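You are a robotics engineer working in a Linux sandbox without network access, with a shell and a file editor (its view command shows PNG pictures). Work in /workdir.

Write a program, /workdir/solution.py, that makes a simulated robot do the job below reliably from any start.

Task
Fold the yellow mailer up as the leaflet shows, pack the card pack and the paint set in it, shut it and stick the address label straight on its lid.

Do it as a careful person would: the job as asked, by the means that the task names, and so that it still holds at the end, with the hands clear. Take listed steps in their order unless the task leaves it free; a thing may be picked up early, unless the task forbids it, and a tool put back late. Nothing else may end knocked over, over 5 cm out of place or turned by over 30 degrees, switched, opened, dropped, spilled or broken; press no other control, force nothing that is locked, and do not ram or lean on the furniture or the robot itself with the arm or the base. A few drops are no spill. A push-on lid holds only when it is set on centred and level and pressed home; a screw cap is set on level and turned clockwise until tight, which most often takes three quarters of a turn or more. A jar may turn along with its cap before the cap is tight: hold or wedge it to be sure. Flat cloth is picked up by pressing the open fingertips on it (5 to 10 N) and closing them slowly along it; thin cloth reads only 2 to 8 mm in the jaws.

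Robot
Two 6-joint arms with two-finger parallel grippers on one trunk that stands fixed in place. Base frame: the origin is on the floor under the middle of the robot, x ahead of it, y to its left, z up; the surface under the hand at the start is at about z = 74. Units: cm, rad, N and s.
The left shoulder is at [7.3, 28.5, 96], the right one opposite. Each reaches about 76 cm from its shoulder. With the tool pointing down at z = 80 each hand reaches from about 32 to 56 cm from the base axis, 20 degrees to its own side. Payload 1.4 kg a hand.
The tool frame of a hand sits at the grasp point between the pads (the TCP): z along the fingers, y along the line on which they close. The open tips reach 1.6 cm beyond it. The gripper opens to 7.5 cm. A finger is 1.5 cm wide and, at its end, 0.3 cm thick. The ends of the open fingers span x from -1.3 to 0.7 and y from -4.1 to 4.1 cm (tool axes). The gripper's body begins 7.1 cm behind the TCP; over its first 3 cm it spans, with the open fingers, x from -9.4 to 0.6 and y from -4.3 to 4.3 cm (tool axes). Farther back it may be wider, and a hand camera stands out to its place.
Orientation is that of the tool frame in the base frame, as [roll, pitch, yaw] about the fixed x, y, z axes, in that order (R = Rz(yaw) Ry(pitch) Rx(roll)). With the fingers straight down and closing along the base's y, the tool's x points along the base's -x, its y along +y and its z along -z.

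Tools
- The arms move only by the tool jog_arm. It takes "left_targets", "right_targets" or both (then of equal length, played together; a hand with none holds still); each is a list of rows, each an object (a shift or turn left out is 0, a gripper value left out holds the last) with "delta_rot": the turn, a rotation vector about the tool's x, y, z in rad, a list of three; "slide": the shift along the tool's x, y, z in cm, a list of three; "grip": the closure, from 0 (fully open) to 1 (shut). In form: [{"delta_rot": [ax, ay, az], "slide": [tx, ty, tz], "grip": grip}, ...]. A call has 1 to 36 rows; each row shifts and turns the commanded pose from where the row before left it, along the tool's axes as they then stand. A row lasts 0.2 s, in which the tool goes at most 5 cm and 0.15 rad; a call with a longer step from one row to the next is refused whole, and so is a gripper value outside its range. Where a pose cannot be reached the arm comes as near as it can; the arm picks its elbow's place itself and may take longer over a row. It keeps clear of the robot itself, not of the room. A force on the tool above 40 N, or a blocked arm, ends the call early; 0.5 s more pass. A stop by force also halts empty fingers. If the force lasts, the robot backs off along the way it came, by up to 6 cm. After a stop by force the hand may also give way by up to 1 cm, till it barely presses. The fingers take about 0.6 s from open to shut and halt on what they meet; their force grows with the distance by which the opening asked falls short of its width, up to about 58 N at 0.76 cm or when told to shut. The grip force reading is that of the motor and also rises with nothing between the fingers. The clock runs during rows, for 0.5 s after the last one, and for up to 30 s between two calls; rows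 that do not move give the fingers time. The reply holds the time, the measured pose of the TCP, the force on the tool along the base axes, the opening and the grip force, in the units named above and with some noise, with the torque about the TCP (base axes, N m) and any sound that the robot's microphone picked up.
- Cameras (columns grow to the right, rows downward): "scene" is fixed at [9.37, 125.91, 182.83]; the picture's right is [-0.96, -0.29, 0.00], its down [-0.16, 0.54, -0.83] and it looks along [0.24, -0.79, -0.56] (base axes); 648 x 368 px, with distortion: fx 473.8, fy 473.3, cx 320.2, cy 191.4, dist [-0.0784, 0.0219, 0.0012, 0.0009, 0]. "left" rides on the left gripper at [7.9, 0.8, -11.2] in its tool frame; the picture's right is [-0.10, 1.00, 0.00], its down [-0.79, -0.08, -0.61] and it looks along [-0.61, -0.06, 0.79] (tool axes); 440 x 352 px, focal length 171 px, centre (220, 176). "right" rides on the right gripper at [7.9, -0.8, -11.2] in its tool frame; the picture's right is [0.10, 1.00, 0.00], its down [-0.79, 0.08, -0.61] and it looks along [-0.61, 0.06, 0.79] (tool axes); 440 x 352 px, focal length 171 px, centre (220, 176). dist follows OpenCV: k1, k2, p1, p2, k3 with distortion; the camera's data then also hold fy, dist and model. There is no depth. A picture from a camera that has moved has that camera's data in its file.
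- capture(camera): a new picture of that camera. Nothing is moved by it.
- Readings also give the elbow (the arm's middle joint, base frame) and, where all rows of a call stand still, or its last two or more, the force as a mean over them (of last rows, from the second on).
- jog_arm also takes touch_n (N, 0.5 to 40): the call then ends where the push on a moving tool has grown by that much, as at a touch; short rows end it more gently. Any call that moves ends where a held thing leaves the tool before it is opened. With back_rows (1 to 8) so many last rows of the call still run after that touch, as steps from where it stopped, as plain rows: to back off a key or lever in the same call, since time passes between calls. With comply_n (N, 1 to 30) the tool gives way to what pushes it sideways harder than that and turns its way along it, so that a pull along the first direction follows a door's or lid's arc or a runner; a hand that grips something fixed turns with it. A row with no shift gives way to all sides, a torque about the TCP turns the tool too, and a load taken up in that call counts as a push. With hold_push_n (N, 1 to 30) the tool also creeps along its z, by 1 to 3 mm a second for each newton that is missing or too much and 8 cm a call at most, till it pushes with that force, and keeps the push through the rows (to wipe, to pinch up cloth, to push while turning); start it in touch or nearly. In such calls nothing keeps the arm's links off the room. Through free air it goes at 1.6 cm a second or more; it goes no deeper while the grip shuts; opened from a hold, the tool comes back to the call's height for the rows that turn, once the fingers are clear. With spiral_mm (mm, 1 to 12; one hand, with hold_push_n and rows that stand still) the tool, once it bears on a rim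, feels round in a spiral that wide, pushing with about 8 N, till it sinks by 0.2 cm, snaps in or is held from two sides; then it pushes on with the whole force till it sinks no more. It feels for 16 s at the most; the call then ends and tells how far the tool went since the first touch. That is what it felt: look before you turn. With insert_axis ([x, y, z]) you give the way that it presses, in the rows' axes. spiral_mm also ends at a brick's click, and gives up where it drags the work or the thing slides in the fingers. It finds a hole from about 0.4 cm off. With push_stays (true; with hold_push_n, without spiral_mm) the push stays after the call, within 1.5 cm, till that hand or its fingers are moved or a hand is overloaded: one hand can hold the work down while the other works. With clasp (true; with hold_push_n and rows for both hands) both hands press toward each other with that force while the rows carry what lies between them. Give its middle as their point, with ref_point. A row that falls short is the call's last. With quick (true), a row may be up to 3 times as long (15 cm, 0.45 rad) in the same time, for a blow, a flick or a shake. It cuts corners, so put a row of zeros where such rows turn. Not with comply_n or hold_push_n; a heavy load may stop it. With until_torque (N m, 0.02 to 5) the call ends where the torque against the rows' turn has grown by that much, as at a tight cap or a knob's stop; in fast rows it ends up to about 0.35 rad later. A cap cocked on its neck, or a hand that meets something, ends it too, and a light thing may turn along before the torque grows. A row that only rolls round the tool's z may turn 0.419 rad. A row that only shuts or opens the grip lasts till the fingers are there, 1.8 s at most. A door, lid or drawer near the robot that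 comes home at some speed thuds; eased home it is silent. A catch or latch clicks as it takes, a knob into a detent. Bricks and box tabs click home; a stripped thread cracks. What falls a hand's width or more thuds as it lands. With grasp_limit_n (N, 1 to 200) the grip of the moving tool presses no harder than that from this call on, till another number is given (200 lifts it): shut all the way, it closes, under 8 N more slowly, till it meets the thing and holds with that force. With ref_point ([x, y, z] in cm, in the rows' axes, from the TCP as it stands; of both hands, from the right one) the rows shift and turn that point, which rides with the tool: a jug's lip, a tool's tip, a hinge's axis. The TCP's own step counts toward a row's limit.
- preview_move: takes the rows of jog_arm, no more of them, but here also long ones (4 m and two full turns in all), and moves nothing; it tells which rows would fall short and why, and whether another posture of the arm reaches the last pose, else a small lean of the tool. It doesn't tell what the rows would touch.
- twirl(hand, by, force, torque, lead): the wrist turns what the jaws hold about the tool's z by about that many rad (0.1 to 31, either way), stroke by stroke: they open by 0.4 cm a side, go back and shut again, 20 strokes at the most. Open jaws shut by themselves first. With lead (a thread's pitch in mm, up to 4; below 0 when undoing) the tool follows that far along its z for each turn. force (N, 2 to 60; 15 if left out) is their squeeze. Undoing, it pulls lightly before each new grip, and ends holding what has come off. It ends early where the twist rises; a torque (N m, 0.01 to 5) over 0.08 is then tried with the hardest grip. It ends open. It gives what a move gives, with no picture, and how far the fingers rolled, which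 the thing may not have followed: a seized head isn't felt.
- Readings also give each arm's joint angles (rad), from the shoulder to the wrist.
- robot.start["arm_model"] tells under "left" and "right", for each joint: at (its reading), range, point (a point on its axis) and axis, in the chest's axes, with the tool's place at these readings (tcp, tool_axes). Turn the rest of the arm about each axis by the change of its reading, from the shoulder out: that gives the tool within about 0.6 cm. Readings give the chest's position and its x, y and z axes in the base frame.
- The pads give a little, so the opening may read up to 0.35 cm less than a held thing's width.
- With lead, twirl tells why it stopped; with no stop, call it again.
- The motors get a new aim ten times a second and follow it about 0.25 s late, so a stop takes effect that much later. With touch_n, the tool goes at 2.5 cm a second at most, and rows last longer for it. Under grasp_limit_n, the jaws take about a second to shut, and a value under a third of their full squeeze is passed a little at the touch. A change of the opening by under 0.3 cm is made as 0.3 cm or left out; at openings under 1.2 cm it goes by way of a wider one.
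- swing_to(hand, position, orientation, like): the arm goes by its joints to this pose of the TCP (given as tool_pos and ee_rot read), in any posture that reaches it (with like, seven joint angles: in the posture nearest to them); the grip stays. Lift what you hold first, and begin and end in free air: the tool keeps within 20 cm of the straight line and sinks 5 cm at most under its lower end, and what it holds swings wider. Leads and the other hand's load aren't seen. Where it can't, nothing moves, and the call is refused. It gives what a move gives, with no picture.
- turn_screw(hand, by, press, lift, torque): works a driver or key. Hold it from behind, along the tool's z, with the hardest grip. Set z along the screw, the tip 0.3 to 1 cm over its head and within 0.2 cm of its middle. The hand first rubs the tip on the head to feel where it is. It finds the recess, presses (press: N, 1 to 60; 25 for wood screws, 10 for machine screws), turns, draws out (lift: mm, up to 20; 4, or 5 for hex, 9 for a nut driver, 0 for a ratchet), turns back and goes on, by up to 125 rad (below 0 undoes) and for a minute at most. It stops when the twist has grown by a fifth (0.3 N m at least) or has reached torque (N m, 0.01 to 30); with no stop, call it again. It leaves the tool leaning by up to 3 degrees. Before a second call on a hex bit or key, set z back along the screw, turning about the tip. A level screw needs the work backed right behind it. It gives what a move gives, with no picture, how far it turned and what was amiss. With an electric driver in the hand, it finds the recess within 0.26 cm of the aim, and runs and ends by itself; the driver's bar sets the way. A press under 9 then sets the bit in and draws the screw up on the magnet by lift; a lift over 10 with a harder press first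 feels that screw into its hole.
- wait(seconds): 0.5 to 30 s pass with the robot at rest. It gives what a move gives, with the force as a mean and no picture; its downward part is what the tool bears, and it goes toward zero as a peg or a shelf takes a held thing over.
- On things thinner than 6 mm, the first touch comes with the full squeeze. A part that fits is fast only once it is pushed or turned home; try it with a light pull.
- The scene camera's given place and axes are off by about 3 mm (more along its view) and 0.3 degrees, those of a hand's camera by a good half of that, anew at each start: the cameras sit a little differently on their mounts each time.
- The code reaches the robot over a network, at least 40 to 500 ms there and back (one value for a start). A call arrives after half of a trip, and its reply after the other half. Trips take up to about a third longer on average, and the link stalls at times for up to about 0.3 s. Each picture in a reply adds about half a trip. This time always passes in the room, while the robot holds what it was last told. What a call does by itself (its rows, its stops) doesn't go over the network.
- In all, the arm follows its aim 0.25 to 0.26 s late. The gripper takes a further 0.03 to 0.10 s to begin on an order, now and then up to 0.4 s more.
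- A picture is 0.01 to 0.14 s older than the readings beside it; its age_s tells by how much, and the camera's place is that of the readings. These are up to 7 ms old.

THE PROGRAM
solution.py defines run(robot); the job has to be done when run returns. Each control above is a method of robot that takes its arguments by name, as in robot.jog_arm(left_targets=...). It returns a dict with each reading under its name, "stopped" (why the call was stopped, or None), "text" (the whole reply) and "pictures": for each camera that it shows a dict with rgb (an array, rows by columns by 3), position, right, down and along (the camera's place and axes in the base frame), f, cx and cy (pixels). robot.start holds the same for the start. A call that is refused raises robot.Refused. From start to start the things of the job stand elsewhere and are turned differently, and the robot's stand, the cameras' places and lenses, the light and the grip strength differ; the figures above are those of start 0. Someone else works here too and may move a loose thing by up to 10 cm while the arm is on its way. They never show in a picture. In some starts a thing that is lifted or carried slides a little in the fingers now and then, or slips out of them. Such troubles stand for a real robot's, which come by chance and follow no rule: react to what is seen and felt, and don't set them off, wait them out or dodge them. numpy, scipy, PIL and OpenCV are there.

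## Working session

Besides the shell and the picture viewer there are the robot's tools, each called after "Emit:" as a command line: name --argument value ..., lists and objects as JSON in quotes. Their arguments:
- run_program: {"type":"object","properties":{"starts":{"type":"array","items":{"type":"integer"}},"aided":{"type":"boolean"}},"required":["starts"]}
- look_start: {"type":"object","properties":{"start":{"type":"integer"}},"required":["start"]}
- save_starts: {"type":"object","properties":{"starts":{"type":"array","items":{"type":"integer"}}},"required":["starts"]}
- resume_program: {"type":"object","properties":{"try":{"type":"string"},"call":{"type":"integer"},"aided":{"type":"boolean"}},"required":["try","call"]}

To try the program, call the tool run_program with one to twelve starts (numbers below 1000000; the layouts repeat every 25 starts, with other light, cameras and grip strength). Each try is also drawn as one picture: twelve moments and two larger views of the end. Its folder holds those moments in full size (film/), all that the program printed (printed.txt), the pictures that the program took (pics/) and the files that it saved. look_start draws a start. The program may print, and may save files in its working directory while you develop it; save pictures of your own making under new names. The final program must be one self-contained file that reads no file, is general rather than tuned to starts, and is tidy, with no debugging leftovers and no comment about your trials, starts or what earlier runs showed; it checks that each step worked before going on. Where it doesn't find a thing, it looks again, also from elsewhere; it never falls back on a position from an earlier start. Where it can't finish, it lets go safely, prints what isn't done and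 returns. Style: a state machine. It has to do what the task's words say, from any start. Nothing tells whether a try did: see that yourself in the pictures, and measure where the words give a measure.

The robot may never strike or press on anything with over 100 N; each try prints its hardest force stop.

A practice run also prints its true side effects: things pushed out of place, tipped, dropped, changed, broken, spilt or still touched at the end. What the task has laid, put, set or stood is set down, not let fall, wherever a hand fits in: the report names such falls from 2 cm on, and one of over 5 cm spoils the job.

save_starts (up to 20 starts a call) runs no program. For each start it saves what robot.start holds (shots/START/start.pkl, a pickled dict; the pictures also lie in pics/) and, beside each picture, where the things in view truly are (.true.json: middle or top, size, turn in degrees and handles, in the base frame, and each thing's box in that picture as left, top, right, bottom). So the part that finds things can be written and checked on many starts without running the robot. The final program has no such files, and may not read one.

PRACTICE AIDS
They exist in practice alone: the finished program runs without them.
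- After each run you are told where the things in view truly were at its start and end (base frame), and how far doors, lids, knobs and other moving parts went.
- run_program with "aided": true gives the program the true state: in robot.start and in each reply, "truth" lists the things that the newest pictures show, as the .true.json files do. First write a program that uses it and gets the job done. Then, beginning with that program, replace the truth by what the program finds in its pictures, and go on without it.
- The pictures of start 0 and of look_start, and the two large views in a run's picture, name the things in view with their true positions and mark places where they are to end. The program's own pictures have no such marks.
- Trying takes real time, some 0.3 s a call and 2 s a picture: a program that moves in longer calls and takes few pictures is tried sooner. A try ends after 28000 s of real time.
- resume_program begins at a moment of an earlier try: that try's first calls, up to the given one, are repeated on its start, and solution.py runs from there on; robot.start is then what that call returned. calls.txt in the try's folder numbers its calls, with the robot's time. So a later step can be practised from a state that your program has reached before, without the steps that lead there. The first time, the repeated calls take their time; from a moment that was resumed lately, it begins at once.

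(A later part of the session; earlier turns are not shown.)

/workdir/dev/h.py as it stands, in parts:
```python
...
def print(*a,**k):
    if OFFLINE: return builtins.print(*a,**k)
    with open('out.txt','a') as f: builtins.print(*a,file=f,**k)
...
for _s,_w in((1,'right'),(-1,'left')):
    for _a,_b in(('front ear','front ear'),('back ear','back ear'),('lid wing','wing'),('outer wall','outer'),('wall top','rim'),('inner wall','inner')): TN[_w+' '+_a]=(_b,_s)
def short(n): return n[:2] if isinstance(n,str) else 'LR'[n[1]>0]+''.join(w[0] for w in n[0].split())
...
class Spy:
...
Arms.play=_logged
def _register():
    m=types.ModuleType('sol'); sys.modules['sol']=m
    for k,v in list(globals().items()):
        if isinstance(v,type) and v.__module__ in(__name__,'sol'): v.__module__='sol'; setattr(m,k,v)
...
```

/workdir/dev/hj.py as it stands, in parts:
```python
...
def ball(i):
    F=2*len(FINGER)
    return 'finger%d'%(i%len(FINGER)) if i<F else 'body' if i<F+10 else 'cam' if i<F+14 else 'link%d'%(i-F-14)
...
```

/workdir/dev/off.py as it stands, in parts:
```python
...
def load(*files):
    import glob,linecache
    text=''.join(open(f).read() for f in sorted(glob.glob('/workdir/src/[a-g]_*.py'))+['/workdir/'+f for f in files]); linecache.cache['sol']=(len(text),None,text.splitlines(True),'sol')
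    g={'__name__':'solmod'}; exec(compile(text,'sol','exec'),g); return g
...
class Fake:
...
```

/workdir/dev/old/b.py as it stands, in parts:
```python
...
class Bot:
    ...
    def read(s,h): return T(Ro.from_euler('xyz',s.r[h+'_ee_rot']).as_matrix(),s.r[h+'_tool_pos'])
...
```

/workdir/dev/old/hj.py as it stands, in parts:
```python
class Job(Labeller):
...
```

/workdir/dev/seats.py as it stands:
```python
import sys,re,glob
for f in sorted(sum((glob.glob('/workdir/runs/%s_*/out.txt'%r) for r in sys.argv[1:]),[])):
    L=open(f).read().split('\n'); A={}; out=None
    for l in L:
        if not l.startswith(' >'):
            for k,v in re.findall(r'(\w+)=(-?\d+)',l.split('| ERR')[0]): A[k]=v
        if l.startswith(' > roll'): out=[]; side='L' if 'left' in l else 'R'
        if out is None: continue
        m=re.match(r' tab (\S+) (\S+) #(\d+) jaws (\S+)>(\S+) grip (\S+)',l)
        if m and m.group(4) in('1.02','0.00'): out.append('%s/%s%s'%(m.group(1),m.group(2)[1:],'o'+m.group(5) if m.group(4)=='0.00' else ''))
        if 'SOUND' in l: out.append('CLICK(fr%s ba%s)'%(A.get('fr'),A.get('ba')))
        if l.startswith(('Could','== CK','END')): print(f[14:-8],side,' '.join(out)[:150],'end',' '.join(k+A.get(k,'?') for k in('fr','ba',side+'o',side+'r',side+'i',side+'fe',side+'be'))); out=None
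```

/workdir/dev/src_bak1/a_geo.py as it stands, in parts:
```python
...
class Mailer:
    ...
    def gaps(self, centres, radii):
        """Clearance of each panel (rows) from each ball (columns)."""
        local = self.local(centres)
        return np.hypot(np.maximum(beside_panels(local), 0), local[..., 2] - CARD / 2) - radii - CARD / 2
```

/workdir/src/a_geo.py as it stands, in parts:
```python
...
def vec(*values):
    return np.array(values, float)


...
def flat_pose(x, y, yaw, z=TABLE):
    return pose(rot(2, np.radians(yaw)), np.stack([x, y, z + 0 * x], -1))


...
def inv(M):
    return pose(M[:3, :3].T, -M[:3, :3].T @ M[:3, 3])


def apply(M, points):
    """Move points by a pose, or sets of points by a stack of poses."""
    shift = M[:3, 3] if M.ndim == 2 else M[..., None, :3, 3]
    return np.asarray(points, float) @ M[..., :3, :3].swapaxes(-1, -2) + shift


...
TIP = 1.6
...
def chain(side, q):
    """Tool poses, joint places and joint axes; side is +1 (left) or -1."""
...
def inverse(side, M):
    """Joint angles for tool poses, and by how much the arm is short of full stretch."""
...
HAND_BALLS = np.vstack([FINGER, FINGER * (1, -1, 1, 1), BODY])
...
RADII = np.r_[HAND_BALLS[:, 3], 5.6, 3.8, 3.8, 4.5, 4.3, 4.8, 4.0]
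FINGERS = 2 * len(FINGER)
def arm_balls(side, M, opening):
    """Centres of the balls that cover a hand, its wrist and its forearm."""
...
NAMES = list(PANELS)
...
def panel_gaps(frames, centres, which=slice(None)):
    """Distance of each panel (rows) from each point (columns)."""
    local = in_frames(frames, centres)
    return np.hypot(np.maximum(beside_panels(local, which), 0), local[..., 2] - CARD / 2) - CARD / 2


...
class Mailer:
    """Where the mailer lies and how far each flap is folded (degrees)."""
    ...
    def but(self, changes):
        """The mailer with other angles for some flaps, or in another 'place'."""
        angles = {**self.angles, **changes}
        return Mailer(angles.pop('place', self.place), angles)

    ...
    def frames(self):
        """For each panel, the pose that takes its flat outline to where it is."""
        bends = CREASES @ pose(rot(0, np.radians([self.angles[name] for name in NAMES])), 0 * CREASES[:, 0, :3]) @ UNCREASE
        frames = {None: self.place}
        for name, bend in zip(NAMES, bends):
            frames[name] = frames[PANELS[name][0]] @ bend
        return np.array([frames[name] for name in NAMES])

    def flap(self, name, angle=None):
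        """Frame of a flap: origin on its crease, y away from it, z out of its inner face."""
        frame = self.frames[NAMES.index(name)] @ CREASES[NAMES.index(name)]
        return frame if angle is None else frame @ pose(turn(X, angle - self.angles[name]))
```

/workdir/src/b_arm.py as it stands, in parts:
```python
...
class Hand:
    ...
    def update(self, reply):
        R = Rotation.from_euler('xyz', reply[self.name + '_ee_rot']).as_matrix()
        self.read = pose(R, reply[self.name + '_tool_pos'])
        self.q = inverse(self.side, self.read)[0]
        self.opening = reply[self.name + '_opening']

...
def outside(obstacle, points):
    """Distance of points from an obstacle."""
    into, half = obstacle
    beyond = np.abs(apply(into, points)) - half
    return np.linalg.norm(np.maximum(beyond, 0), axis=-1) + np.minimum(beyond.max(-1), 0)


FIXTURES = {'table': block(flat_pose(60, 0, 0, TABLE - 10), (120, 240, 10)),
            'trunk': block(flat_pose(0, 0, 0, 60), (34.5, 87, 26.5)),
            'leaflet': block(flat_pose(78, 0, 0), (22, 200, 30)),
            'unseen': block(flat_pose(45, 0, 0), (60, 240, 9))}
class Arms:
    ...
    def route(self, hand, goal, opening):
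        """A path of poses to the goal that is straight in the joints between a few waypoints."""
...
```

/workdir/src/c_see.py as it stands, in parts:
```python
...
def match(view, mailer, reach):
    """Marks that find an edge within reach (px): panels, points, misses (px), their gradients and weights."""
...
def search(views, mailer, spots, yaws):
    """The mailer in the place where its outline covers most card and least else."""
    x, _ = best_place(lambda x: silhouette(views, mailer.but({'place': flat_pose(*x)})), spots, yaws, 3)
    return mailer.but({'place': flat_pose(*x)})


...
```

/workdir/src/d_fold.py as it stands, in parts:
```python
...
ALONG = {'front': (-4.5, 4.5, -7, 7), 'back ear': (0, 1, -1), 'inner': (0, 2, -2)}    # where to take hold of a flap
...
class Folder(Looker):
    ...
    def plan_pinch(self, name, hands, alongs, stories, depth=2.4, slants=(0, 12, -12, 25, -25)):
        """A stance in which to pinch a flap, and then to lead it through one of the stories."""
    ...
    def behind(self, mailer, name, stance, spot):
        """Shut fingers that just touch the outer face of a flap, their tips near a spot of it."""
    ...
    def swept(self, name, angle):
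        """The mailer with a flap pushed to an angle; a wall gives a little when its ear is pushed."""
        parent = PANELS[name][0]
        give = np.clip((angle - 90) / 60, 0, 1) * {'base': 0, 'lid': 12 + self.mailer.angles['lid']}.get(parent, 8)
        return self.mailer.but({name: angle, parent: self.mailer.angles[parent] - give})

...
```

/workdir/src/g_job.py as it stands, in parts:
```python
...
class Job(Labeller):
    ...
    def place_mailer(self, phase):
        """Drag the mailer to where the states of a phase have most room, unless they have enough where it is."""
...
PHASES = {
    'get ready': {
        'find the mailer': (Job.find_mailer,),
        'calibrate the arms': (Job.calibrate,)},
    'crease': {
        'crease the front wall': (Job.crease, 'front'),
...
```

```bash
cd /workdir; cat dev/r1.py | head -30; cat dev/mk; cat dev/dry.py | head -60
```

```text
from vl import *
def views_of(d):
    vs=[]
    for pic,cam,dark,clear in zip(d['pics'],d['cams'],d['dark'],d['clear']):
        v=View(pic,cam); v.dark=dark.astype(np.float32); v.clear=clear.astype(np.float32); vs.append(v)
    return vs
def hull_mask(view,corners,shape):
    a,b=corners,np.roll(corners,-1,-2)
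    t=np.clip((0.5-a[...,2:])/(b[...,2:]-a[...,2:]+1e-9),0,1)
    p=np.r_[a,a+t*(b-a)].reshape(-1,3); p=p[p[:,2]>0.49]
    m=np.zeros(shape,np.uint8)
    if len(p):
        L=view.picture; px=(p[:,:2]/p[:,2:]*L['f']+(L['cx'],L['cy']))/2-.5
        cv2.fillConvexPoly(m,cv2.convexHull((px*8).round().astype(np.int32)),1,shift=3)
    return m>0
def labels(view,frames):
    L=view.picture; H,W=view.card.shape; shape=(H//2,W//2)
    u,v=((2*np.arange(n)+1-c)/L['f'] for n,c in ((W//2,L['cx']),(H//2,L['cy'])))
    near=np.zeros(shape); lab=np.full(shape,-1); N=[]
    for i,M in enumerate(inv(view.camera)@frames):
        C=apply(M,CORNERS[i]); n=M[:3,2]; d=n@C[0]; s=-np.sign(d); N.append(s*frames[i][:3,2])
        slab=np.array([C+s*n*CARD/2,C-s*n*CARD/2])
        w=np.clip((n[0]*u+n[1]*v[:,None]+n[2])/d,1/max(C[:,2].max(),.5),1/max(C[:,2].min(),.5))
        m=hull_mask(view,slab,shape)&(w>near); near[m]=w[m]; lab[m]=np.where(hull_mask(view,slab[:1],shape),i,99)[m]
    return lab,np.array(N),near
if __name__=='__main__':
    rows=[]; cut=[]
    for f in sorted(glob.glob('/workdir/runs/0[67][09]_*/look_*.pkl'))[::2]:
        d=P(f)
        if d['tilt']>2: continue
#!/bin/bash
# mk [extra files]: aided build; mk final: the plain program
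cd /workdir
if [ "$1" = final ]; then cat src/[a-g]_*.py > solution.py; else cat src/[a-g]_*.py dev/h.py dev/hj.py "$@" > solution.py; fi
python3 -c "import ast;ast.parse(open('solution.py').read())"
"dry run of the state machine on a layout, without pictures: dry.py [-v] starts..."
from off import *
import time,traceback
g=load('dev/h.py','dev/hj.py'); globals().update({k:v for k,v in g.items() if not k.startswith('__') and k!='print'})
V='-v' in sys.argv; g['VERBOSE']=False; g['QUIET']=not V
FAR=json.load(open('/workdir/dev/table.json'))
class Dry(Job):
    def look(s,thorough=False): s.seen=s.mailer
    def confirm(s,name): pass
    def notice(s,name,expected=None): return expected,True
    def seek(s,name,expected=None): s.note(name,expected if expected is not None else true_thing(s.T,name))
    def grip(s,hand,name,hold): Job.grip(s,hand,name,hold)
    def seat(s,hand,side):
        s.move(hand,Target(s.over_wall(side,1.6),1.6))
    def pick(s,name,way): s.robot.robot.thing=SIZES[name][1]; Job.pick(s,name,way)
    def hand_over(s,hand,M=None): s.robot.robot.thing=None; Job.hand_over(s,hand,M)
    def drag(s,path):
        Job.drag(s,path); s.drags.append(pl(s.mailer.place)+''.join(' '+short(n) for n in HANDLES if s.angle(n)>10))
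def one(st):
    T=truth(st); job=Dry(Spy(Fake(g,st))); job.drags=[]; job.T=T; t=T['yellow mailer']; job.mailer=Mailer(flat_pose(*t['centre'][:2],t['yaw']))
    for n in SIZES: job.things[n]=true_thing(T,n)
    g['free_table']=lambda v:FAR[str(st)]; job.survey(); job.park_both(); t0=time.time(); marks=[]
    def ck(job,tag):
        marks.append((tag,time.time()-t0,job.robot.time))
        if V: print('==',tag,'cpu %.0f t %.0f'%marks[-1][1:],pl(job.mailer.place),show_angles(job.mailer.angles))
    g['checkpoint']=ck; print('start',st,pl(job.mailer.place),FAR[str(st)])
    try: undone=work(job,'make room to crease')
    except Exception: print(traceback.format_exc()[-300:]); sys.exit()
    print('  drags',job.drags,'| undone',undone,'cpu %.0f sim %.0f'%(time.time()-t0,job.robot.time),flush=True)
if __name__=='__main__':
  for a in sys.argv[1:]:
    if a!='-v': one(int(a))
```

```bash
cd /workdir/dev; cat off.py | head -50; cat > t1.py <<'E'
from off import *
import pickle
g=load('dev/h.py','dev/hj.py'); globals().update({k:v for k,v in g.items() if not k.startswith('__') and k!='print'})
g['_register']()
def report(side,M,o,tag):
    C=arm_balls(side,M,o); q=inverse(side,M)[0]; _,P,_=chain(side,q)
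    col=np.hypot(*(C[:,:2]-(6,30*side)).T)-RADII
    up=np.linspace(P[1],P[2],8); ua=cdist(C,up).min(1)-RADII
    tr=outside(FIXTURES['trunk'],C)-RADII
    print(tag,'tip',apply(M,TIP*Z).round(0),'q',q.round(2),'col %.1f %s'%(col.min(),ball(col.argmin())),C[col.argmin()].round(0),'upper %.1f %s'%(ua.min(),ball(ua.argmin())),'trunk %.1f'%tr.min())
for ck in (230,239):
    job,tr,tag=pickle.load(open('/workdir/runs/072_start53/ck_%d.pkl'%ck,'rb'))
    job.robot=Spy(Fake(g,3)); g['QUIET']=True
    job.place_mailer(PHASES['crease'])
    name=('inner',-1)
    way=job.plan_pinch(name,job.hands.values(),ALONG['inner'],[[{name:a}] for a in (140,132,124,116)])
    h=way.hand; path=job.route(h,*way.keys[0][:2])
    for i,M in enumerate(path[::2]): report(h.side,M,4.6,i)
E
python3 t1.py 2>&1 | cut -c1-150 | head -30
```

```text
import sys,os,pickle,json
os.environ['OPENBLAS_NUM_THREADS']='1'
def load(*files):
    import glob,linecache
    text=''.join(open(f).read() for f in sorted(glob.glob('/workdir/src/[a-g]_*.py'))+['/workdir/'+f for f in files]); linecache.cache['sol']=(len(text),None,text.splitlines(True),'sol')
    g={'__name__':'solmod'}; exec(compile(text,'sol','exec'),g); return g
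class Refused(Exception): pass
class Fake:
    Refused=Refused
    def __init__(s,g,st=1):
        s.g=g; s.start={k:v for k,v in pickle.load(open(f'/workdir/shots/{st}/start.pkl','rb')).items()}; s.r=dict(s.start); s.r['stopped']=None; s.r['text']=''; s.r.pop('truth',None); [d.update({h+k:[0,0,0] for h in('left','right') for k in('_wrist_force','_ft_torque')}) for d in(s.r,s.start)]
    def jog_arm(s,**k):
        g=s.g; Ro=g['Rotation']; r=s.r=dict(s.r); n=0
        for h in('left','right'):
            M=g['pose'](Ro.from_euler('xyz',r[h+'_ee_rot']).as_matrix(),r[h+'_tool_pos'])
            for row in k.get(h+'_targets',[]):
                M=M@g['twist'](row.get('delta_rot',[0]*3)+row.get('slide',[0]*3)); s.m=getattr(s,"thing",None) or .3; r[h+'_opening']=max(s.m,7.5*(1-row['grip'])); n=max(n,len(k[h+'_targets']))
            r[h+'_ee_rot']=Ro.from_matrix(M[:3,:3]).as_euler('xyz'); r[h+'_tool_pos']=M[:3,3]
        r['time']+=.2*n+.8; return r
    def wait(s,seconds): s.r['time']+=seconds; return s.r
def truth(s):
    T={}
    for c in ['scene','left','right']:
        for t in json.load(open(f'/workdir/shots/{s}/pics/000_{c}.true.json'))['things']: T[t['name']]=t
    return T
0 tip [31. 30. 94.] q [-0.05 -0.08  1.97  1.12  1.32 -0.7 ] col 9.1 link6 [ 19.  31. 121.] upper 9.2 link6 trunk 15.0
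1 tip [30. 29. 94.] q [-0.01 -0.12  2.02  1.1   1.33 -0.64] col 7.9 link6 [ 18.  30. 121.] upper 9.0 link6 trunk 14.0
2 tip [29. 28. 94.] q [ 0.03 -0.17  2.07  1.07  1.34 -0.58] col 6.7 link6 [ 17.  30. 121.] upper 8.8 link6 trunk 13.1
3 tip [28. 27. 93.] q [ 0.07 -0.21  2.12  1.05  1.36 -0.52] col 5.5 link6 [ 16.  29. 120.] upper 8.6 link6 trunk 12.1
4 tip [27. 26. 93.] q [ 0.11 -0.26  2.18  1.03  1.37 -0.46] col 4.4 link6 [ 14.  29. 120.] upper 8.4 link6 trunk 11.0
5 tip [26. 25. 92.] q [ 0.15 -0.3   2.23  1.    1.38 -0.4 ] col 3.2 link6 [ 13.  29. 120.] upper 8.2 link6 trunk 10.0
6 tip [25. 24. 92.] q [ 0.19 -0.35  2.28  0.98  1.39 -0.34] col 2.1 link6 [ 12.  29. 119.] upper 7.4 cam trunk 8.9
7 tip [24. 24. 91.] q [ 0.23 -0.39  2.33  0.96  1.4  -0.28] col 1.0 link6 [ 11.  29. 119.] upper 6.2 cam trunk 7.8
8 tip [23. 23. 91.] q [ 0.27 -0.44  2.38  0.94  1.42 -0.22] col -0.1 link6 [ 10.  29. 118.] upper 5.1 cam trunk 6.7
9 tip [22. 23. 90.] q [ 0.32 -0.48  2.43  0.91  1.43 -0.16] col -1.2 link6 [  9.  29. 118.] upper 4.1 cam trunk 5.6
10 tip [21. 22. 89.] q [ 0.36 -0.53  2.49  0.89  1.44 -0.1 ] col -2.2 link6 [  8.  29. 117.] upper 3.0 cam trunk 4.5
11 tip [20. 22. 89.] q [ 0.4  -0.57  2.54  0.87  1.45 -0.05] col -3.2 link6 [  7.  30. 116.] upper 1.9 cam trunk 3.4
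12 tip [22. 21. 88.] q [ 0.39 -0.49  2.53  0.78  1.45 -0.01] col -1.6 link6 [  8.  29. 116.] upper 2.9 cam trunk 4.1
13 tip [24. 21. 88.] q [ 0.37 -0.41  2.51  0.7   1.45  0.02] col 0.1 link6 [ 10.  29. 116.] upper 4.3 cam trunk 5.4
14 tip [26. 20. 87.] q [ 0.36 -0.33  2.5   0.61  1.45  0.05] col 1.8 link6 [ 11.  28. 116.] upper 5.9 cam trunk 6.8
15 tip [27. 19. 86.] q [ 0.35 -0.25  2.49  0.53  1.44  0.08] col 3.5 link6 [ 13.  27. 116.] upper 6.3 link6 trunk 6.5
16 tip [29. 19. 85.] q [ 0.34 -0.17  2.47  0.44  1.44  0.11] col 5.1 link6 [ 15.  27. 116.] upper 6.4 link6 trunk 5.4
17 tip [31. 18. 84.] q [ 0.33 -0.09  2.46  0.36  1.44  0.14] col 6.8 link6 [ 16.  27. 115.] upper 6.5 link6 trunk 4.5
18 tip [32. 18. 83.] q [ 0.32 -0.01  2.45  0.27  1.44  0.17] col 8.4 link6 [ 18.  26. 115.] upper 6.6 link6 trunk 3.9
19 tip [34. 18. 82.] q [0.31 0.07 2.44 0.18 1.44 0.2 ] col 10.0 link6 [ 19.  26. 114.] upper 6.7 link6 trunk 3.8
20 tip [35. 17. 80.] q [0.29 0.15 2.42 0.1  1.43 0.23] col 11.5 link6 [ 21.  26. 113.] upper 6.8 link6 trunk 4.2
0 tip [31. 30. 94.] q [-0.05 -0.08  1.97  1.11  1.32 -0.7 ] col 9.1 link6 [ 19.  31. 121.] upper 9.2 link6 trunk 14.9
1 tip [31. 28. 93.] q [-0.01 -0.09  2.02  1.06  1.34 -0.62] col 8.6 link6 [ 19.  30. 121.] upper 9.0 link6 trunk 14.3
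2 tip [31. 27. 93.] q [ 0.04 -0.11  2.06  1.01  1.36 -0.55] col 8.2 link6 [ 18.  29. 120.] upper 8.8 link6 trunk 13.6
3 tip [30. 26. 92.] q [ 0.09 -0.12  2.11  0.97  1.38 -0.47] col 7.7 link6 [ 18.  29. 120.] upper 8.6 link6 trunk 12.9
4 tip [30. 25. 91.] q [ 0.14 -0.14  2.16  0.92  1.4  -0.4 ] col 7.3 link6 [ 17.  28. 119.] upper 8.5 link6 trunk 12.2
5 tip [29. 24. 90.] q [ 0.19 -0.15  2.2   0.87  1.42 -0.32] col 6.8 link6 [ 17.  28. 119.] upper 8.3 link6 trunk 11.5
6 tip [29. 23. 89.] q [ 0.24 -0.17  2.25  0.82  1.44 -0.24] col 6.3 link6 [ 16.  28. 119.] upper 8.1 link6 trunk 10.7
7 tip [28. 22. 89.] q [ 0.29 -0.19  2.29  0.77  1.45 -0.17] col 5.8 link6 [ 15.  27. 118.] upper 7.8 link6 trunk 9.9
8 tip [28. 21. 88.] q [ 0.34 -0.2   2.34  0.72  1.47 -0.09] col 5.3 link6 [ 15.  27. 118.] upper 7.5 link6 trunk 9.1
```

```bash
cd /workdir; for s in 63 68 62 70 66; do echo "--- $s";  grep -E "^== CK|^Could|SLIDE|force on the tool|blocked" runs/072_start$s/out.txt | sed -E 's/(== CK [0-9]+ [a-z ]+ t=[0-9]+).*/\1/; s/ m\[.*(stopped in row)/ \1/' | grep -vE "make room|find the|calibrate" | sed -E 's/== CK //; s/ the / /g; s/Could not [a-z ]+:/  !!/' | cut -c1-95 | awk '{printf "%s; ", $0} END{print ""}' | cut -c1-1500; done
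```

```text
--- 63
 SLIDE 36.3 -9.3 -57 > 37.0 -12.0 -90 2; 91 crease front wall t=210; 106 crease right back ear t=235; 135 crease left back ear t=284; 178 crease right inner wall t=349; 216 crease left inner wall t=413; 246 stand front wall up t=461; 267 fold first ears in t=499;   !! a flap does not stay up.; #309 582s l [-4 -4.6 4.5] stopped in row 9 (right hand): force on tool passed its limit at 40;   !! stopped in row 9 (right hand): force on tool passed its limit at 40 N (the readings are fr; #327 615s l [-3.9 -4.6 4.3] stopped in row 8 (right hand): force on tool passed its limit at 40;   !! stopped in row 8 (right hand): force on tool passed its limit at 40 N (the readings are fr; 335 fold first ears in t=628; 368 raise first side wall t=683; 385 raise back wall t=709; 444 roll first side wall over t=806; #512 898s l [-9.2 3.8 2 ] stopped in row 1 (left hand): arm was blocked; commanded pose is no;   !! tabs do not click.; 
--- 68
 SLIDE 34.0 -14.5 -106 > 36.0 -10.0 -80 2; 92 crease front wall t=190; 118 crease right back ear t=232; 157 crease left back ear t=290; 188 crease right inner wall t=333; 221 crease left inner wall t=379; 236 stand front wall up t=403; 257 fold first ears in t=433; #264 445s r [2.9 -0.7 0.7] stopped in row 5 (right hand): force on tool passed its limit at 40;   !! stopped in row 5 (right hand): force on tool passed its limit at 40 N (the readings are fr; 284 fold first ears in t=475; 307 raise first side wall t=510; 321 raise back wall t=528; 379 roll first side wall over t=614; 443 fold second ears in t=689; 467 raise second side wall t=733; 481 roll second side wall over t=756; 534 pack card pack t=816; 560 pack paint set t=850;   !! no room to take paint set.; 567 pack paint set t=864;   !! no room to take paint set.; 574 pack paint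 set t=874;   !! no room to take paint set.; 581 pack paint set t=887;   !! no room to take paint set.; 588 pack paint set t=896;   !! no room to take paint set.; 
--- 62
 SLIDE 39.3 -0.2 44 > 40.0 4.0 -110 8;  SLIDE 38.0 0.1 -29 > 40.0 4.0 -110 4;  SLIDE 41.6 3.7 -107 > 40.0 4.0 -110 1;  SLIDE 41.6 3.6 -110 > 40.0 4.0 -110 1; 146 crease front wall t=313; 162 crease right back ear t=344; #175 368s l [10.8 9 2.7] stopped in row 16 (left hand): arm was blocked (hand on something outs;   !! no room to pinch a flap.;  SLIDE 41.4 3.8 -112 > 40.0 5.0 -120 1; 197 crease right back ear t=408;   !! flap is not between fingers.; 215 crease right back ear t=438;   !! flap is not between fingers.; 234 crease right back ear t=471; 263 crease left back ear t=522; 294 crease right inner wall t=573; 322 crease left inner wall t=618;  SLIDE 42.0 8.1 -118 > 39.0 2.0 -90 2; 372 stand front wall up t=712; 393 fold first ears in t=748; #412 785s l [-2.8 -0.8 0.8] stopped in row 5 (left hand): force on tool passed its limit at 40 ;   !! stopped in row 5 (left hand): force on tool passed its limit at 40 N (the readings are fro; #430 818s r [3.8 -2.8 4.2] stopped in row 10 (left hand): force on tool passed its limit at 40;   !! stopped in row 10 (left hand): force on tool passed its limit at 40 N (the readings are fr; 440 fold first ears in t=836; 474 raise first side wall t=899; 490 raise back wall t=925; 549 roll first side wall over t=1027; #621 1123s r [9.3 4.5 1.9] stopped in row 1 (right hand): arm was blocked; commanded pose is n; #628 1132s r [9.2 4.4 1.8] stopped in row 1 (right hand): arm was blocked; commanded pose is n; #633 1138s r [9.3 4.3 1.9] stopped 
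--- 70
 SLIDE 43.5 -6.6 -119 > 41.0 -7.0 -75 2;  SLIDE 42.0 -6.7 -75 > 41.0 -7.0 -75 1; 101 crease front wall t=225; 117 crease right back ear t=251; 149 crease left back ear t=309; #159 328s r [-11 10.1 2.9] stopped in row 16 (right hand): arm was blocked (hand on something o; 177 crease right inner wall t=357; 215 crease left inner wall t=427; #227 449s r [-18.1 -1.7 3.2] stopped in row 16 (right hand): arm was blocked (hand on something; #239 470s r [-16.9 -2.6 3.5] stopped in row 16 (right hand): arm was blocked (hand on something;  SLIDE 42.8 -9.6 -68 > 39.0 -4.0 -100 2; 281 stand front wall up t=557; 306 fold first ears in t=604; 342 raise first side wall t=674; 358 raise back wall t=704; 416 roll first side wall over t=806; 457 fold second ears in t=866; #462 882s r [12.4 -7.9 5.1] stopped in row 4 (right hand): force on tool passed its limit at 45;   !! stopped in row 4 (right hand): force on tool passed its limit at 45 N (the readings are fr; 470 fold second ears in t=896; 498 raise second side wall t=948; 513 roll second side wall over t=974; #600 1092s r [8.8 3 1.9] stopped in row 1 (right hand): force on tool passed its limit at 41; 623 pack card pack t=1123; 650 pack paint set t=1164;   !! paint set is not to be seen.; 695 pack paint set t=1256;   !! paint set is not to be seen.; 717 pack paint set t=1305;   !! paint set is not to be seen.; 739 pack paint set t=1351;   !! paint set is not to be seen.; 
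--- 66
 SLIDE 46.0 -15.5 -120 > 39.0 -11.0 -85 3; 82 crease front wall t=170; 97 crease right back ear t=199; 128 crease left back ear t=253; #140 274s r [-11.1 9.8 3 ] stopped in row 16 (right hand): arm was blocked (hand on something o; 159 crease right inner wall t=304; 188 crease left inner wall t=354; #198 373s r [-18.2 -2 3.5] stopped in row 16 (right hand): arm was blocked (hand on something o; 215 stand front wall up t=401; 236 fold first ears in t=440; 264 raise first side wall t=492; 278 raise back wall t=514; 364 roll first side wall over t=661;   !! a pose was out of reach.;   !! flap is not between fingers.;   !! flap is not between fingers.;   !! flap is not between fingers.; 459 roll first side wall over t=828; #489 871s l [-8.6 3.6 2.4] stopped in row 1 (left hand): arm was blocked; commanded pose is no; #493 876s l [-8.4 3.6 2.5] stopped in row 1 (left hand): arm was blocked; commanded pose is no; #496 881s l [-8.4 3.6 2.4] stopped in row 2 (left hand): arm was blocked; commanded pose is no; #511 902s r [9.4 3.5 3.8] stopped in row 3 (right hand): arm was blocked; commanded pose is n;  tab 7.98 0.44 #511 jaws 1.60>1.62 grip 1 Fz 0  stopped in row 3 (right hand): arm was blocked;; #514 906s l [-8.8 4.1 2.3] stopped in row 1 (left hand): arm was blocked; commanded pose is no; #516 909s l [-8.8 4.3 2.5] stopped in row 2 (left hand): arm was blocked; commanded pose is no; #518 912s l [-8.7 4.5 2.6] stopped in row 2 (left hand): arm was blocked; commanded pose is no; #52
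```

```bash
cd /workdir; at(){ n=$(grep -n "^#$2 " runs/072_start$1/out.txt | cut -d: -f1 | head -1); dev/sh 072_start$1 $((n-$3)),$((n+$4))p ${5:-150}; }; echo 63; at 63 309 36 3; echo 68; at 68 264 6 1; echo 62; at 62 412 4 0; at 62 430 6 0; echo 70; at 70 462 4 0
```

```text
63
#271 l [-11.3 -8.1 3.7] 16.1° F-15,-6,8 o0.00 Lfe=36 Lr=1 fr=94 
#273 l [-10.7 -2.7 8.1] 0.7° F1,1,-2 o0.00 Lfe=18 fr=85 b -0.0 0.6 -0.1 -3° 
 LOOK #275 fit 0.43 off -0.21 0.07 0.1° | fr=84 Rfe=-10 Rbe=56 Ri=68 Lfe=18 Li=71 | ERR Rfe 0>0(-10) ?Lfe52 
#276 l [-14.5 -2.1 10.1] 0.2° F-1,-1,1 o0.00 
 LOOK #277 fit 0.40 off -0.23 0.04 0.2° | fr=84 Rfe=-10 Rbe=56 Ri=68 Lfe=18 Li=71 | ERR Rfe 0>0(-10) ?Lfe30 
#278 l [-14.5 -0.4 10.9] 0.4° F-2,-3,-0 o0.00 
 LOOK #279 fit 0.38 off -0.16 -0.00 0.2° | fr=84 Rfe=-10 Rbe=56 Ri=68 Lfe=18 Li=71 | ERR Rfe 0>0(-10) ?Lfe15 
 > sweep a flap round left ((0.2/-0.2, 0.42, -60), (1.6, 4), 148) cost 1.7 k1 fr/finger5:1.7 trunk/cam:2.9
#280 l [-13.1 -6 6.8] 0.2° F2,2,-2 o0.00 
 LOOK #282 fit 0.41 off -0.10 -0.10 0.1° | fr=84 Rfe=-10 Rbe=56 Ri=68 Lfe=18 Li=71 | ERR Rfe 0>0(-10) 
#283 l [-11.7 -7.8 3.5] 15.6° F-15,-5,10 o0.00 Lfe=34 fr=94 b 0.5 0.3 -0.1 -0° 
#285 l [-10.7 -2.8 8 ] 1.0° F0,1,-2 o0.00 Lfe=18 fr=85 b 0.5 0.4 -0.1 -0° 
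 LOOK #287 fit 0.42 off -0.16 0.00 0.4° | fr=84 Rfe=-10 Rbe=56 Ri=68 Lfe=18 Li=71 | ERR Rfe 0>0(-10) ?Lfe53 
#288 l [-14.1 -2.2 9.3] 0.1° F-1,-3,0 o0.00 
 LOOK #289 fit 0.36 off -0.18 -0.03 0.2° | fr=84 Rfe=-10 Rbe=57 Ri=68 Lfe=18 Li=71 | ERR Rfe 0>0(-10) ?Lfe37 
#290 l [-14.2 1.9 9.5] 0.3° F2,1,0 o0.00 
 LOOK #291 fit 0.38 off -0.17 0.01 0.3° | fr=84 Rfe=-10 Rbe=57 Ri=68 Lfe=18 Li=71 | ERR Rfe 0>0(-10) ?Lfe24 
Could not fold the first ears in: a flap does not stay up.
#292 l [-14.2 1.8 9.3] 0.4° F1,-1,-1 o2.52 
#293 l [-12.6 4.5 16.1] 6.5° F-1,1,0 o2.52 
#294 r [4.8 2 1.3] 3.0° F0,-2,2 o2.48 
#295 r [8.7 2.2 6.4] 1.1° F0,1,-2 o2.48 
#296 l [-37.6 -7.7 19.4] 0.2° F1,4,0 o0.00 
#297 r [21.5 -6.7 19.3] 0.5° F-1,0,-1 o0.00 
 LOOK #299 fit 0.46 off 0.14 -0.03 0.3° | fr=84 Rfe=-10 Rbe=57 Ri=68 Li=71 | ERR Li 73>81(71) Rfe 0>0(-10) 
== CK 299 make room to fold the first side t=563
 EFFORTS 38 -8 -91: 0.6
 > sweep a flap round left ((0.0/-0.2, 0, 0), (4, 4.8), 168) cost 0.7 k1 trunk/cam:2.4 Lfe/finger6:2.5
 > hold the mailer down right (xy 3.8 2.2 yaw -89 tilt 31, 18) cost 1.5 k2 fr/finger0:1.6 other:5.1
#300 r [3 2.3 6.4] 0.3° F-1,-3,0 o0.59 
 LOOK #302 fit 0.39 off -0.02 0.04 0.3° | fr=84 Rfe=-10 Rbe=57 Ri=68 Lfe=18 Lbe=71 | ERR Rfe 0>0(-10) 
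#303 r [3 2.3 0.6] 0.4° F2,0,3 o0.59 
#304 r [3 2.4 0.6] 0.2° F2,-2,21 o0.00 
 > sweep a flap round left ((0.0/-0.2, 0, 0), (4, 4.8), 168) cost 0.7 k1 Lfe/finger6:2.6 trunk/cam:3.5
#305 l [-4 -9.2 8.9] 0.3° F-3,-2,1 o0.00 
 LOOK #307 fit 0.38 off -0.00 -0.15 -0.4° | fr=84 Rfe=-10 Rbe=57 Ri=68 Lfe=18 Lbe=71 | ERR Rfe 0>0(-10) 
#309 r [3.3 2.5 0.6] 0.3° F0,0,21 o0.00 fr=119 Lfe=2 
#309 l [-4 -4.6 4.5] 2.1° F1,2,1 o0.00 stopped in row 9 (right hand): the force on the tool passed its limit at 40
Could not stand the front wall up: stopped in row 9 (right hand): the force on the tool passed its limit at 40 N (the readings are from after the stop
#310 l [-3.8 -4.5 4.5] 0.5° F1,1,1 o2.48 fr=121 
68
 > sweep a flap round left ((0.0/-0.2, 0.42, -90), (1.6, 4), 148) cost 3.0 k1 trunk/body:0.6 fr/finger5:1.7
 > hold the mailer down right (xy 3.7 -1.5 yaw -104 tilt 34, 18) cost 1.4 k1 Rbe/finger12:2.1 other:3.3
#259 l [-40.6 0.8 19.5] 0.5° F0,2,0 o0.00 
#260 r [3.1 -1 6.3] 0.4° F0,2,-1 o0.59 
 LOOK #262 fit 0.36 off -0.18 -0.23 0.5° | fr=84 Rfe=-9 Rbe=71 Ri=68 Lfe=-9 Lbe=71 | ERR Lfe 0>0(-9) Rfe 0>0(-9) 
#263 r [3 -0.9 0.7] 0.6° F3,-2,7 o0.59 
#264 r [2.9 -0.7 0.7] 1.0° F-0,0,-0 o0.00 b -0.1 0.4 0.0 -0° stopped in row 5 (right hand): the force on the tool passed its limit at 40
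Could not fold the first ears in: stopped in row 5 (right hand): the force on the tool passed its limit at 40 N (the readings are from after the stop)
62
#407 r [31.8 -7.6 19.4] 0.3° F-0,3,1 o0.00 
#408 l [-3.2 -1.1 6.3] 0.3° F0,3,-0 o0.60 
 LOOK #410 fit 0.39 off 0.01 -0.13 -0.0° | fr=75 Rfe=-17 Rbe=72 Lfe=-19 Lbe=72 Li=70 | ERR Lfe 0>0(-19) ?Rfe10 
#411 l [-2.9 -1 0.9] 0.4° F-1,-1,2 o0.60 
#412 l [-2.8 -0.8 0.8] 0.8° F-1,0,0 o0.00 stopped in row 5 (left hand): the force on the tool passed its limit at 40 
 LOOK #423 fit 0.48 off -0.01 -0.15 0.0° | fr=75 Rfe=-17 Rbe=72 Lfe=-19 Lbe=72 Li=70 | ERR Lfe 0>0(-19) 
#424 l [-2.8 2.3 0.9] 0.3° F-0,-0,1 o0.60 
#425 l [-3 2.3 0.7] 0.3° F-1,-1,21 o0.00 
 > sweep a flap round right ((0.0/0.2, 0, 30), (-4, 4.8), 168) cost 1.1 k5 other:2.1 Rfe/finger0:4.1
#426 r [4 -9.9 7.9] 0.3° F2,-3,-0 o0.00 
 LOOK #428 fit 0.46 off -0.18 -0.03 0.1° | fr=75 Rfe=-17 Rbe=72 Lfe=-19 Lbe=72 Li=70 | ERR Lfe 0>0(-19) 
#430 l [-2.8 2 0.6] 0.6° F-0,0,21 o0.00 fr=118 b 0.4 1.7 -0.1 2° 
70
== CK 457 fold the second ears in t=866
 > sweep a flap round right ((0.2/0.4, 0, 90), (-1.6, 4), 148) cost 2.2 k3 fr/finger5:1.5 table/cam:8.6
#458 r [13.1 -8.5 6.2] 3.0° F0,-1,1 o0.00 ba=86 
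 LOOK #460 fit -0.01 0.01 off 0.24 0.25 -0.7° | Rfe=-29 Ri=68 | ERR Rfe 0>0(-29) 
#462 l [-9.4 -0.3 3.1] 1.5° F1,-0,4 o0.86 b -0.4 -0.2 0.0 1° 
```

```bash
cd /workdir; cat > dev/ears.py <<'E'
import re,glob,sys
for f in sorted(sum((glob.glob('/workdir/runs/%s_*/out.txt'%r) for r in sys.argv[1:]),[])):
    L=open(f).read().split('\n')
    for i,l in enumerate(L):
        m=re.search(r'sweep a flap round (\w)\w+ \(\(([-\d./]+), ([\d.]+), ([-\d]+)\), \(([-\d.]+), 4\), 148\) cost ([\d.]+) (.*)',l)
        if not m: continue
        for j in range(i+1,min(i+9,len(L))):
            if L[j].startswith((' > sweep','==','Could')): break
            k=re.match(r'#\d+ \d+s (\w) \[([^]]*)\] m\[[^]]*\] ([\d.]+)° F \[([^]]*)\] o\S+(.*)',L[j])
            if k and k[1]==m[1] and 'LOOK' in L[j-1]:
                ok=re.search(r'fe=(1[3-9]\d)',k[5])
                print(f.split('/')[3][1:].replace('_start','/'),m[1],m[2],m[3],'roll',m[4],'c'+m[6],'OK' if ok else 'BAD ['+k[2]+'] F'+k[4],k[3]+'°',re.sub(r'\|.*| lag\S+','',k[5])[:28]); break
E
python3 dev/ears.py 071 072 | sort -k4,4 -k2,2 -k6,6n | awk '{print}' | cut -c1-105
```

```text
72/62 l 0.4/-0.2 0 roll -30 c2.3 BAD [-8.7 -2.2 2.1] F-7 3 5 4.1°  Lfe=116 fr=91 
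72/62 l 0.4/-0.2 0 roll 0 c1.9 OK 1.1°  Lfe=171 
72/67 l 0.2/0.0 0 roll 60 c2.1 OK 1.1°  Lfe=172 
71/4 r 0.4/0.2 0 roll 0 c1.9 OK 1.4°  Rfe=164 Lr=83 ba=90 
72/14 r 0.2/0.2 0 roll 0 c2.2 OK 2.8°  Rfe=155 Lo=90 fr=90 
72/14 r 0.4/0.2 0 roll 0 c1.9 OK 1.5°  Rfe=172 
72/55 r 0.4/0.2 0 roll 0 c2.1 OK 0.6°  Rfe=169 fr=90 
72/60 r 0.4/0.2 0 roll 0 c1.8 OK 1.0°  Rfe=172 
72/66 r 0.4/0.2 0 roll 0 c2.1 OK 0.4°  Rfe=172 
72/59 r 0.4/0.2 0 roll 30 c2.2 OK 2.5°  Rfe=151 
71/7 r 0.2/0.4 0 roll 90 c2.3 OK 1.2°  Rfe=170 
72/60 r 0.2/0.4 0 roll 90 c2.3 BAD [10.4 -3.4 1.7] F11 2 6 8.4°  Rfe=83 fr=91 
72/68 r 0.0/0.6 0 roll 90 c2.3 OK 0.7°  Rfe=159 fr=90 
72/70 r 0.2/0.4 0 roll 90 c2.1 OK 1.5°  Rfe=167 fr=91 
71/10 l 0.0/-0.2 0.42 roll -90 c1.8 OK 0.3°  Lfe=160 fr=70 
71/4 l 0.2/-0.4 0.42 roll -90 c1.3 OK 1.8°  Lfe=171 fr=70 
71/7 l 0.2/-0.4 0.42 roll -90 c1.2 OK 1.5°  Lfe=164 fr=71 
72/14 l 0.0/-0.4 0.42 roll -90 c1.3 OK 1.1°  Lfe=161 fr=74 
72/55 l 0.2/-0.2 0.42 roll -90 c1.4 BAD [-11.1 -5.8 2.6] F-14 -4 7 12.1°  Lfe=94 fr=92 
72/63 l 0.0/-0.2 0.42 roll -90 c1.9 BAD [-11.3 -8.1 3.7] F-15 -6 8 16.1°  Lfe=36 Lr=1 fr=94 
72/63 l 0.2/-0.2 0.42 roll -90 c1.6 BAD [-11.7 -6.3 2.5] F-14 -3 6 13.4°  Lfe=87 fr=92 
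72/68 l 0.0/-0.2 0.42 roll -90 c2.4 OK 6.8°  Lfe=150 fr=70 
72/55 l 0.2/-0.2 0.42 roll -60 c1.4 BAD [-11.8 -7.7 3.5] F-15 -5 9 16.0°  Lfe=34 Lr=2 fr=94 
72/60 l 0.2/-0.4 0.42 roll -60 c1.5 OK 1.3°  Lfe=169 fr=75 
72/63 l 0.2/-0.2 0.42 roll -60 c1.7 BAD [-11.7 -7.8 3.5] F-15 -5 10 15.6°  Lfe=34 fr=94 
72/66 l 0.2/-0.2 0.42 roll -60 c1.4 BAD [-12.3 -8 3.6] F-14 -4 12 17.0°  Lfe=32 Lr=2 fr=94 
72/69 l 0.2/-0.4 0.42 roll -60 c1.2 BAD [-5.3 -5.1 2.2] F-0 -2 0 2.8°  Lfe=-36 fr=81 
72/70 l 0.4/-0.4 0.42 roll -60 c1.8 OK 0.9°  Lfe=165 fr=79 
72/59 l 0.2/-0.2 0.42 roll -30 c1.0 BAD [-5.1 -4.8 2 ] F1 1 1 2.9°  fr=82 Lfe=-41 
72/66 l 0.4/-0.2 0.42 roll -30 c1.3 OK 1.3°  Lfe=166 fr=77 
72/70 l 0.2/-0.2 0.42 roll -30 c1.2 BAD [-5.3 -5.2 2.1] F-0 1 -1 2.8°  Lfe=-10 fr=86 
72/55 l 0.4/0.0 0.42 roll 0 c1.2 OK 0.7°  Lfe=162 fr=74 
72/63 l 0.2/-0.2 0.42 roll 0 c1.2 OK 0.9°  Lfe=166 fr=74 
72/62 r 0.4/0.2 0.42 roll 30 c1.3 OK 1.3°  Rfe=165 fr=77 
72/62 r 0.2/0.2 0.42 roll 60 c1.3 BAD [11.3 -7.1 3.3] F14 -3 8 13.9°  Rfe=35 fr=94 Rr=2 
72/62 r 0.2/0.2 0.42 roll 60 c1.5 BAD [5.4 -5.3 2.1] F2 -1 1 2.5°  Rfe=-17 fr=75 
72/67 r 0.0/0.4 0.42 roll 90 c1.1 BAD [5.3 -5.4 2.2] F2 -2 1 2.0°  Rfe=-9 fr=86 
72/67 r 0.0/0.4 0.42 roll 90 c1.1 OK 1.7°  Rfe=156 fr=81 
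72/67 r 0.0/0.4 0.42 roll 90 c1.2 BAD [5.4 -5.3 1.9] F1 -4 1 2.9°  Rfe=-42 fr=82 
```

```bash
cd /workdir/dev; cat > t2.py <<'E'
from off import *
g=load('dev/h.py','dev/hj.py'); globals().update({k:v for k,v in g.items() if not k.startswith('__') and k!='print'})
job=Job(Spy(Fake(g,3))); name=('front ear',-1); hand=job.hands[1]
job.mailer=Mailer(flat_pose(39,-5,-90)).but({'front':84,name:-8})
for ahead,inward,roll,res in [(0,.2,-90,'BAD/ok'),(.2,.4,-90,'OK'),(0,.4,-90,'OK'),(.2,.2,-90,'BAD90'),(.2,.2,-60,'BAD35'),(.2,.4,-60,'OK'),(.4,.4,-60,'OK'),(.4,.2,-30,'OK'),(.4,0,0,'OK'),(.2,.2,0,'OK')]:
    stance=vec(ahead,-inward,-1),.42,roll; out=[]
    for a in (-10,10,30,50,70,90,110):
        st=job.swept(name,a); M=job.behind(st,name,stance,(1.6,4)); i=NAMES.index(name)
        balls=apply(M,HAND_BALLS[:FINGERS,:3]); gaps=panel_gaps(st.frames[i],balls[None],i)[0,0]-RADII[:FINGERS]
        # contact height and radius of the touching ball; nearest of the upper balls
        k=gaps.argmin(); up=np.array([j for j in range(FINGERS) if j%13>=2]); 
        out.append('%4.1f z%.1f %3.1f'%(-apply(inv(st.flap(name))@M,TIP*Z)[2],balls[k,2]-74,gaps[up].min()))
    print(ahead,inward,'%3d'%roll,'%-6s'%res,' |'.join(out))
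E
python3 t2.py
```

```text
0 0.2 -90 BAD/ok  0.4 z2.8 0.1 | 0.3 z2.9 0.1 | 0.5 z5.5 -0.0 | 0.7 z5.7 -0.0 | 0.8 z5.8 -0.0 | 0.6 z5.8 -0.0 | 0.5 z4.1 0.0
0.2 0.4 -90 OK      0.3 z2.7 0.3 | 0.1 z2.8 0.5 | 0.1 z3.6 0.3 | 0.2 z3.7 0.2 | 0.3 z3.9 0.1 | 0.3 z3.9 0.1 | 0.3 z4.1 0.0
0 0.4 -90 OK      0.5 z2.8 0.0 | 0.3 z2.9 0.2 | 0.3 z3.7 0.1 | 0.4 z3.8 0.0 | 0.4 z3.9 0.1 | 0.3 z3.9 0.1 | 0.3 z4.1 0.2
0.2 0.2 -90 BAD90   0.2 z2.8 0.4 | 0.1 z2.9 0.4 | 0.2 z3.5 0.1 | 0.4 z3.7 -0.0 | 0.6 z5.7 -0.0 | 0.7 z5.7 -0.0 | 0.8 z6.0 -0.0
0.2 0.2 -60 BAD35   0.2 z3.3 0.1 | 0.4 z5.3 -0.0 | 0.7 z5.6 -0.0 | 0.7 z5.7 -0.0 | 0.6 z5.8 -0.0 | 0.5 z5.8 -0.0 | 0.4 z4.1 0.2
0.2 0.4 -60 OK      0.3 z3.4 0.1 | 0.4 z3.6 -0.0 | 0.4 z3.7 -0.0 | 0.4 z3.8 0.1 | 0.3 z3.9 0.1 | 0.2 z3.9 0.2 | 0.1 z4.0 0.4
0.4 0.4 -60 OK      0.1 z2.6 0.5 | 0.1 z3.5 0.3 | 0.2 z3.7 0.2 | 0.2 z3.8 0.1 | 0.2 z3.9 0.1 | 0.3 z3.9 0.1 | 0.2 z4.1 0.2
0.4 0.2 -30 OK      0.4 z3.4 0.0 | 0.4 z5.5 -0.0 | 0.4 z3.7 -0.0 | 0.4 z3.8 0.0 | 0.3 z3.9 0.1 | 0.1 z3.9 0.3 | 0.2 z3.4 0.4
0.4 0   0 OK      0.5 z5.3 -0.0 | 0.6 z5.5 -0.0 | 0.4 z3.7 -0.0 | 0.3 z3.8 0.2 | 0.2 z3.2 0.3 | 0.3 z3.3 0.3 | 0.4 z3.5 0.2
0.2 0.2   0 OK      1.0 z5.4 -0.0 | 0.8 z5.4 -0.0 | 0.5 z3.7 0.1 | 0.3 z3.7 0.3 | 0.0 z3.2 0.5 | 0.0 z3.2 0.6 | 0.1 z3.4 0.6
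```

```bash
cd /workdir; python3 dev/seats.py 072 | cut -c1-170; cat dev/seat
```

```text
072_start14 L 8.70/.33 CLICK(fr84 ba88) end fr88 ba88 Lo90 Lr81 Li99 Lfe90 Lbe90
072_start14 R 8.69/.31 CLICK(fr90 ba88) end fr90 ba89 Ro90 Rr79 Ri100 Rfe90 Rbe90
072_start55 L 8.70/.32 8.70/.33o0.92 8.70/.33 8.70/.31o0.92 8.69/.36 CLICK(fr83 ba92) end fr83 ba90 Lo90 Lr80 Li101 Lfe90 Lbe90
072_start55 R 8.28/.32 8.71/.29o0.86 CLICK(fr90 ba88) end fr90 ba89 Ro90 Rr88 Ri91 Rfe90 Rbe90
072_start59 L 8.54/.44 8.71/.34o0.84 8.34/.41 8.70/.31o0.87 8.69/.32 CLICK(fr89 ba92) end fr89 ba91 Lo90 Lr82 Li99 Lfe-61 Lbe90
072_start59 R 8.56/.32 CLICK(fr89 ba88) end fr88 ba89 Ro90 Rr78 Ri101 Rfe90 Rbe90
072_start60 L 8.42/.47 8.69/.38o0.86 8.67/.34 8.70/.31o0.87 8.49/.32 8.70/.33o0.85 8.64/.32 8.70/.31o0.86 8.64/.36 CLICK(fr84 ba83) end fr88 ba90 Lo90 Lr79 Li101 Lfe90 Lb
072_start60 R 8.65/.31 CLICK(fr91 ba89) end fr91 ba89 Ro90 Rr79 Ri100 Rfe90 Rbe90
072_start62 R 8.62/.40 8.70/.31o0.87 8.64/.32 8.70/.30o0.87 8.56/.32 8.71/.32o0.85 8.63/.34 CLICK(fr87 ba92) end fr88 ba90 Ro90 Rr82 Ri99 Rfe90 Rbe90
072_start62 L 8.66/.31 CLICK(fr90 ba89) end fr90 ba89 Lo90 Lr79 Li100 Lfe90 Lbe90
072_start63 L 8.62/.43 8.70/.36o0.93 8.70/.32 8.70/.31o0.89 8.47/.32 8.71/.32o0.89 nan/an 9.06/.72o0.00 nan/an 9.39/.07o0.00 nan/an 9.16/.10o0.00 end fr59 ba90 Lo35 Lr42 
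072_start66 L  end fr85 ba83 Lo47 Lr-2 Li18 Lfe91 Lbe93
072_start66 L 8.54/.44 8.70/.31o0.89 8.69/.31 CLICK(fr85 ba84) end fr88 ba91 Lo90 Lr80 Li101 Lfe90 Lbe90
072_start66 R 8.53/.32 8.69/.29o0.86 CLICK(fr88 ba86) end fr88 ba89 Ro90 Rr86 Ri93 Rfe90 Rbe90
072_start67 R 8.54/.41 8.71/.31o0.86 8.68/.32 8.71/.33o0.86 8.69/.31 CLICK(fr89 ba92) end fr88 ba90 Ro90 Rr80 Ri101 Rfe90 Rbe90
072_start67 L 8.40/.32 8.70/.25o0.86 CLICK(fr90 ba88) end fr90 ba89 Lo90 Lr87 Li92 Lfe90 Lbe90
072_start68 L 8.69/.40 8.71/.33o0.86 8.58/.32 CLICK(fr86 ba92) end fr88 ba90 Lo90 Lr79 Li102 Lfe90 Lbe90
072_start68 R 8.54/.32 8.71/.29o0.84 8.58/.32 CLICK(fr90 ba88) end fr90 ba89 Ro90 Rr79 Ri100 Rfe90 Rbe90
072_start70 L 8.49/.32 CLICK(fr87 ba84) end fr87 ba85 Lo90 Lr79 Li101 Lfe90 Lbe90
072_start70 R 8.55/.32 8.70/.30o0.84 8.45/.32 8.70/.32o0.86 8.54/.32 8.70/.32o0.84 8.25/.32 8.71/.29o0.84 CLICK(fr91 ba87) end fr91 ba88 Ro90 Rr86 Ri93 Rfe90 Rbe90
#!/bin/bash
# seat run nth : log of the nth roll, short
awk -v N=$2 '/^ > roll a side/{n++} n==N{print; if(/^Could|^== CK|^END/)exit}' /workdir/runs/$1/out.txt | sed -E 's/ F \[([-0-9]+) +([-0-9]+) +([-0-9]+) *\]/ F\1,\2,\3/; s/ lag[0-9./]+//; s/ [0-9]+s / /; s/ [0-9.]+° F/ F/; s/ t0//; s/\|box/b/' | cut -c1-135
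```

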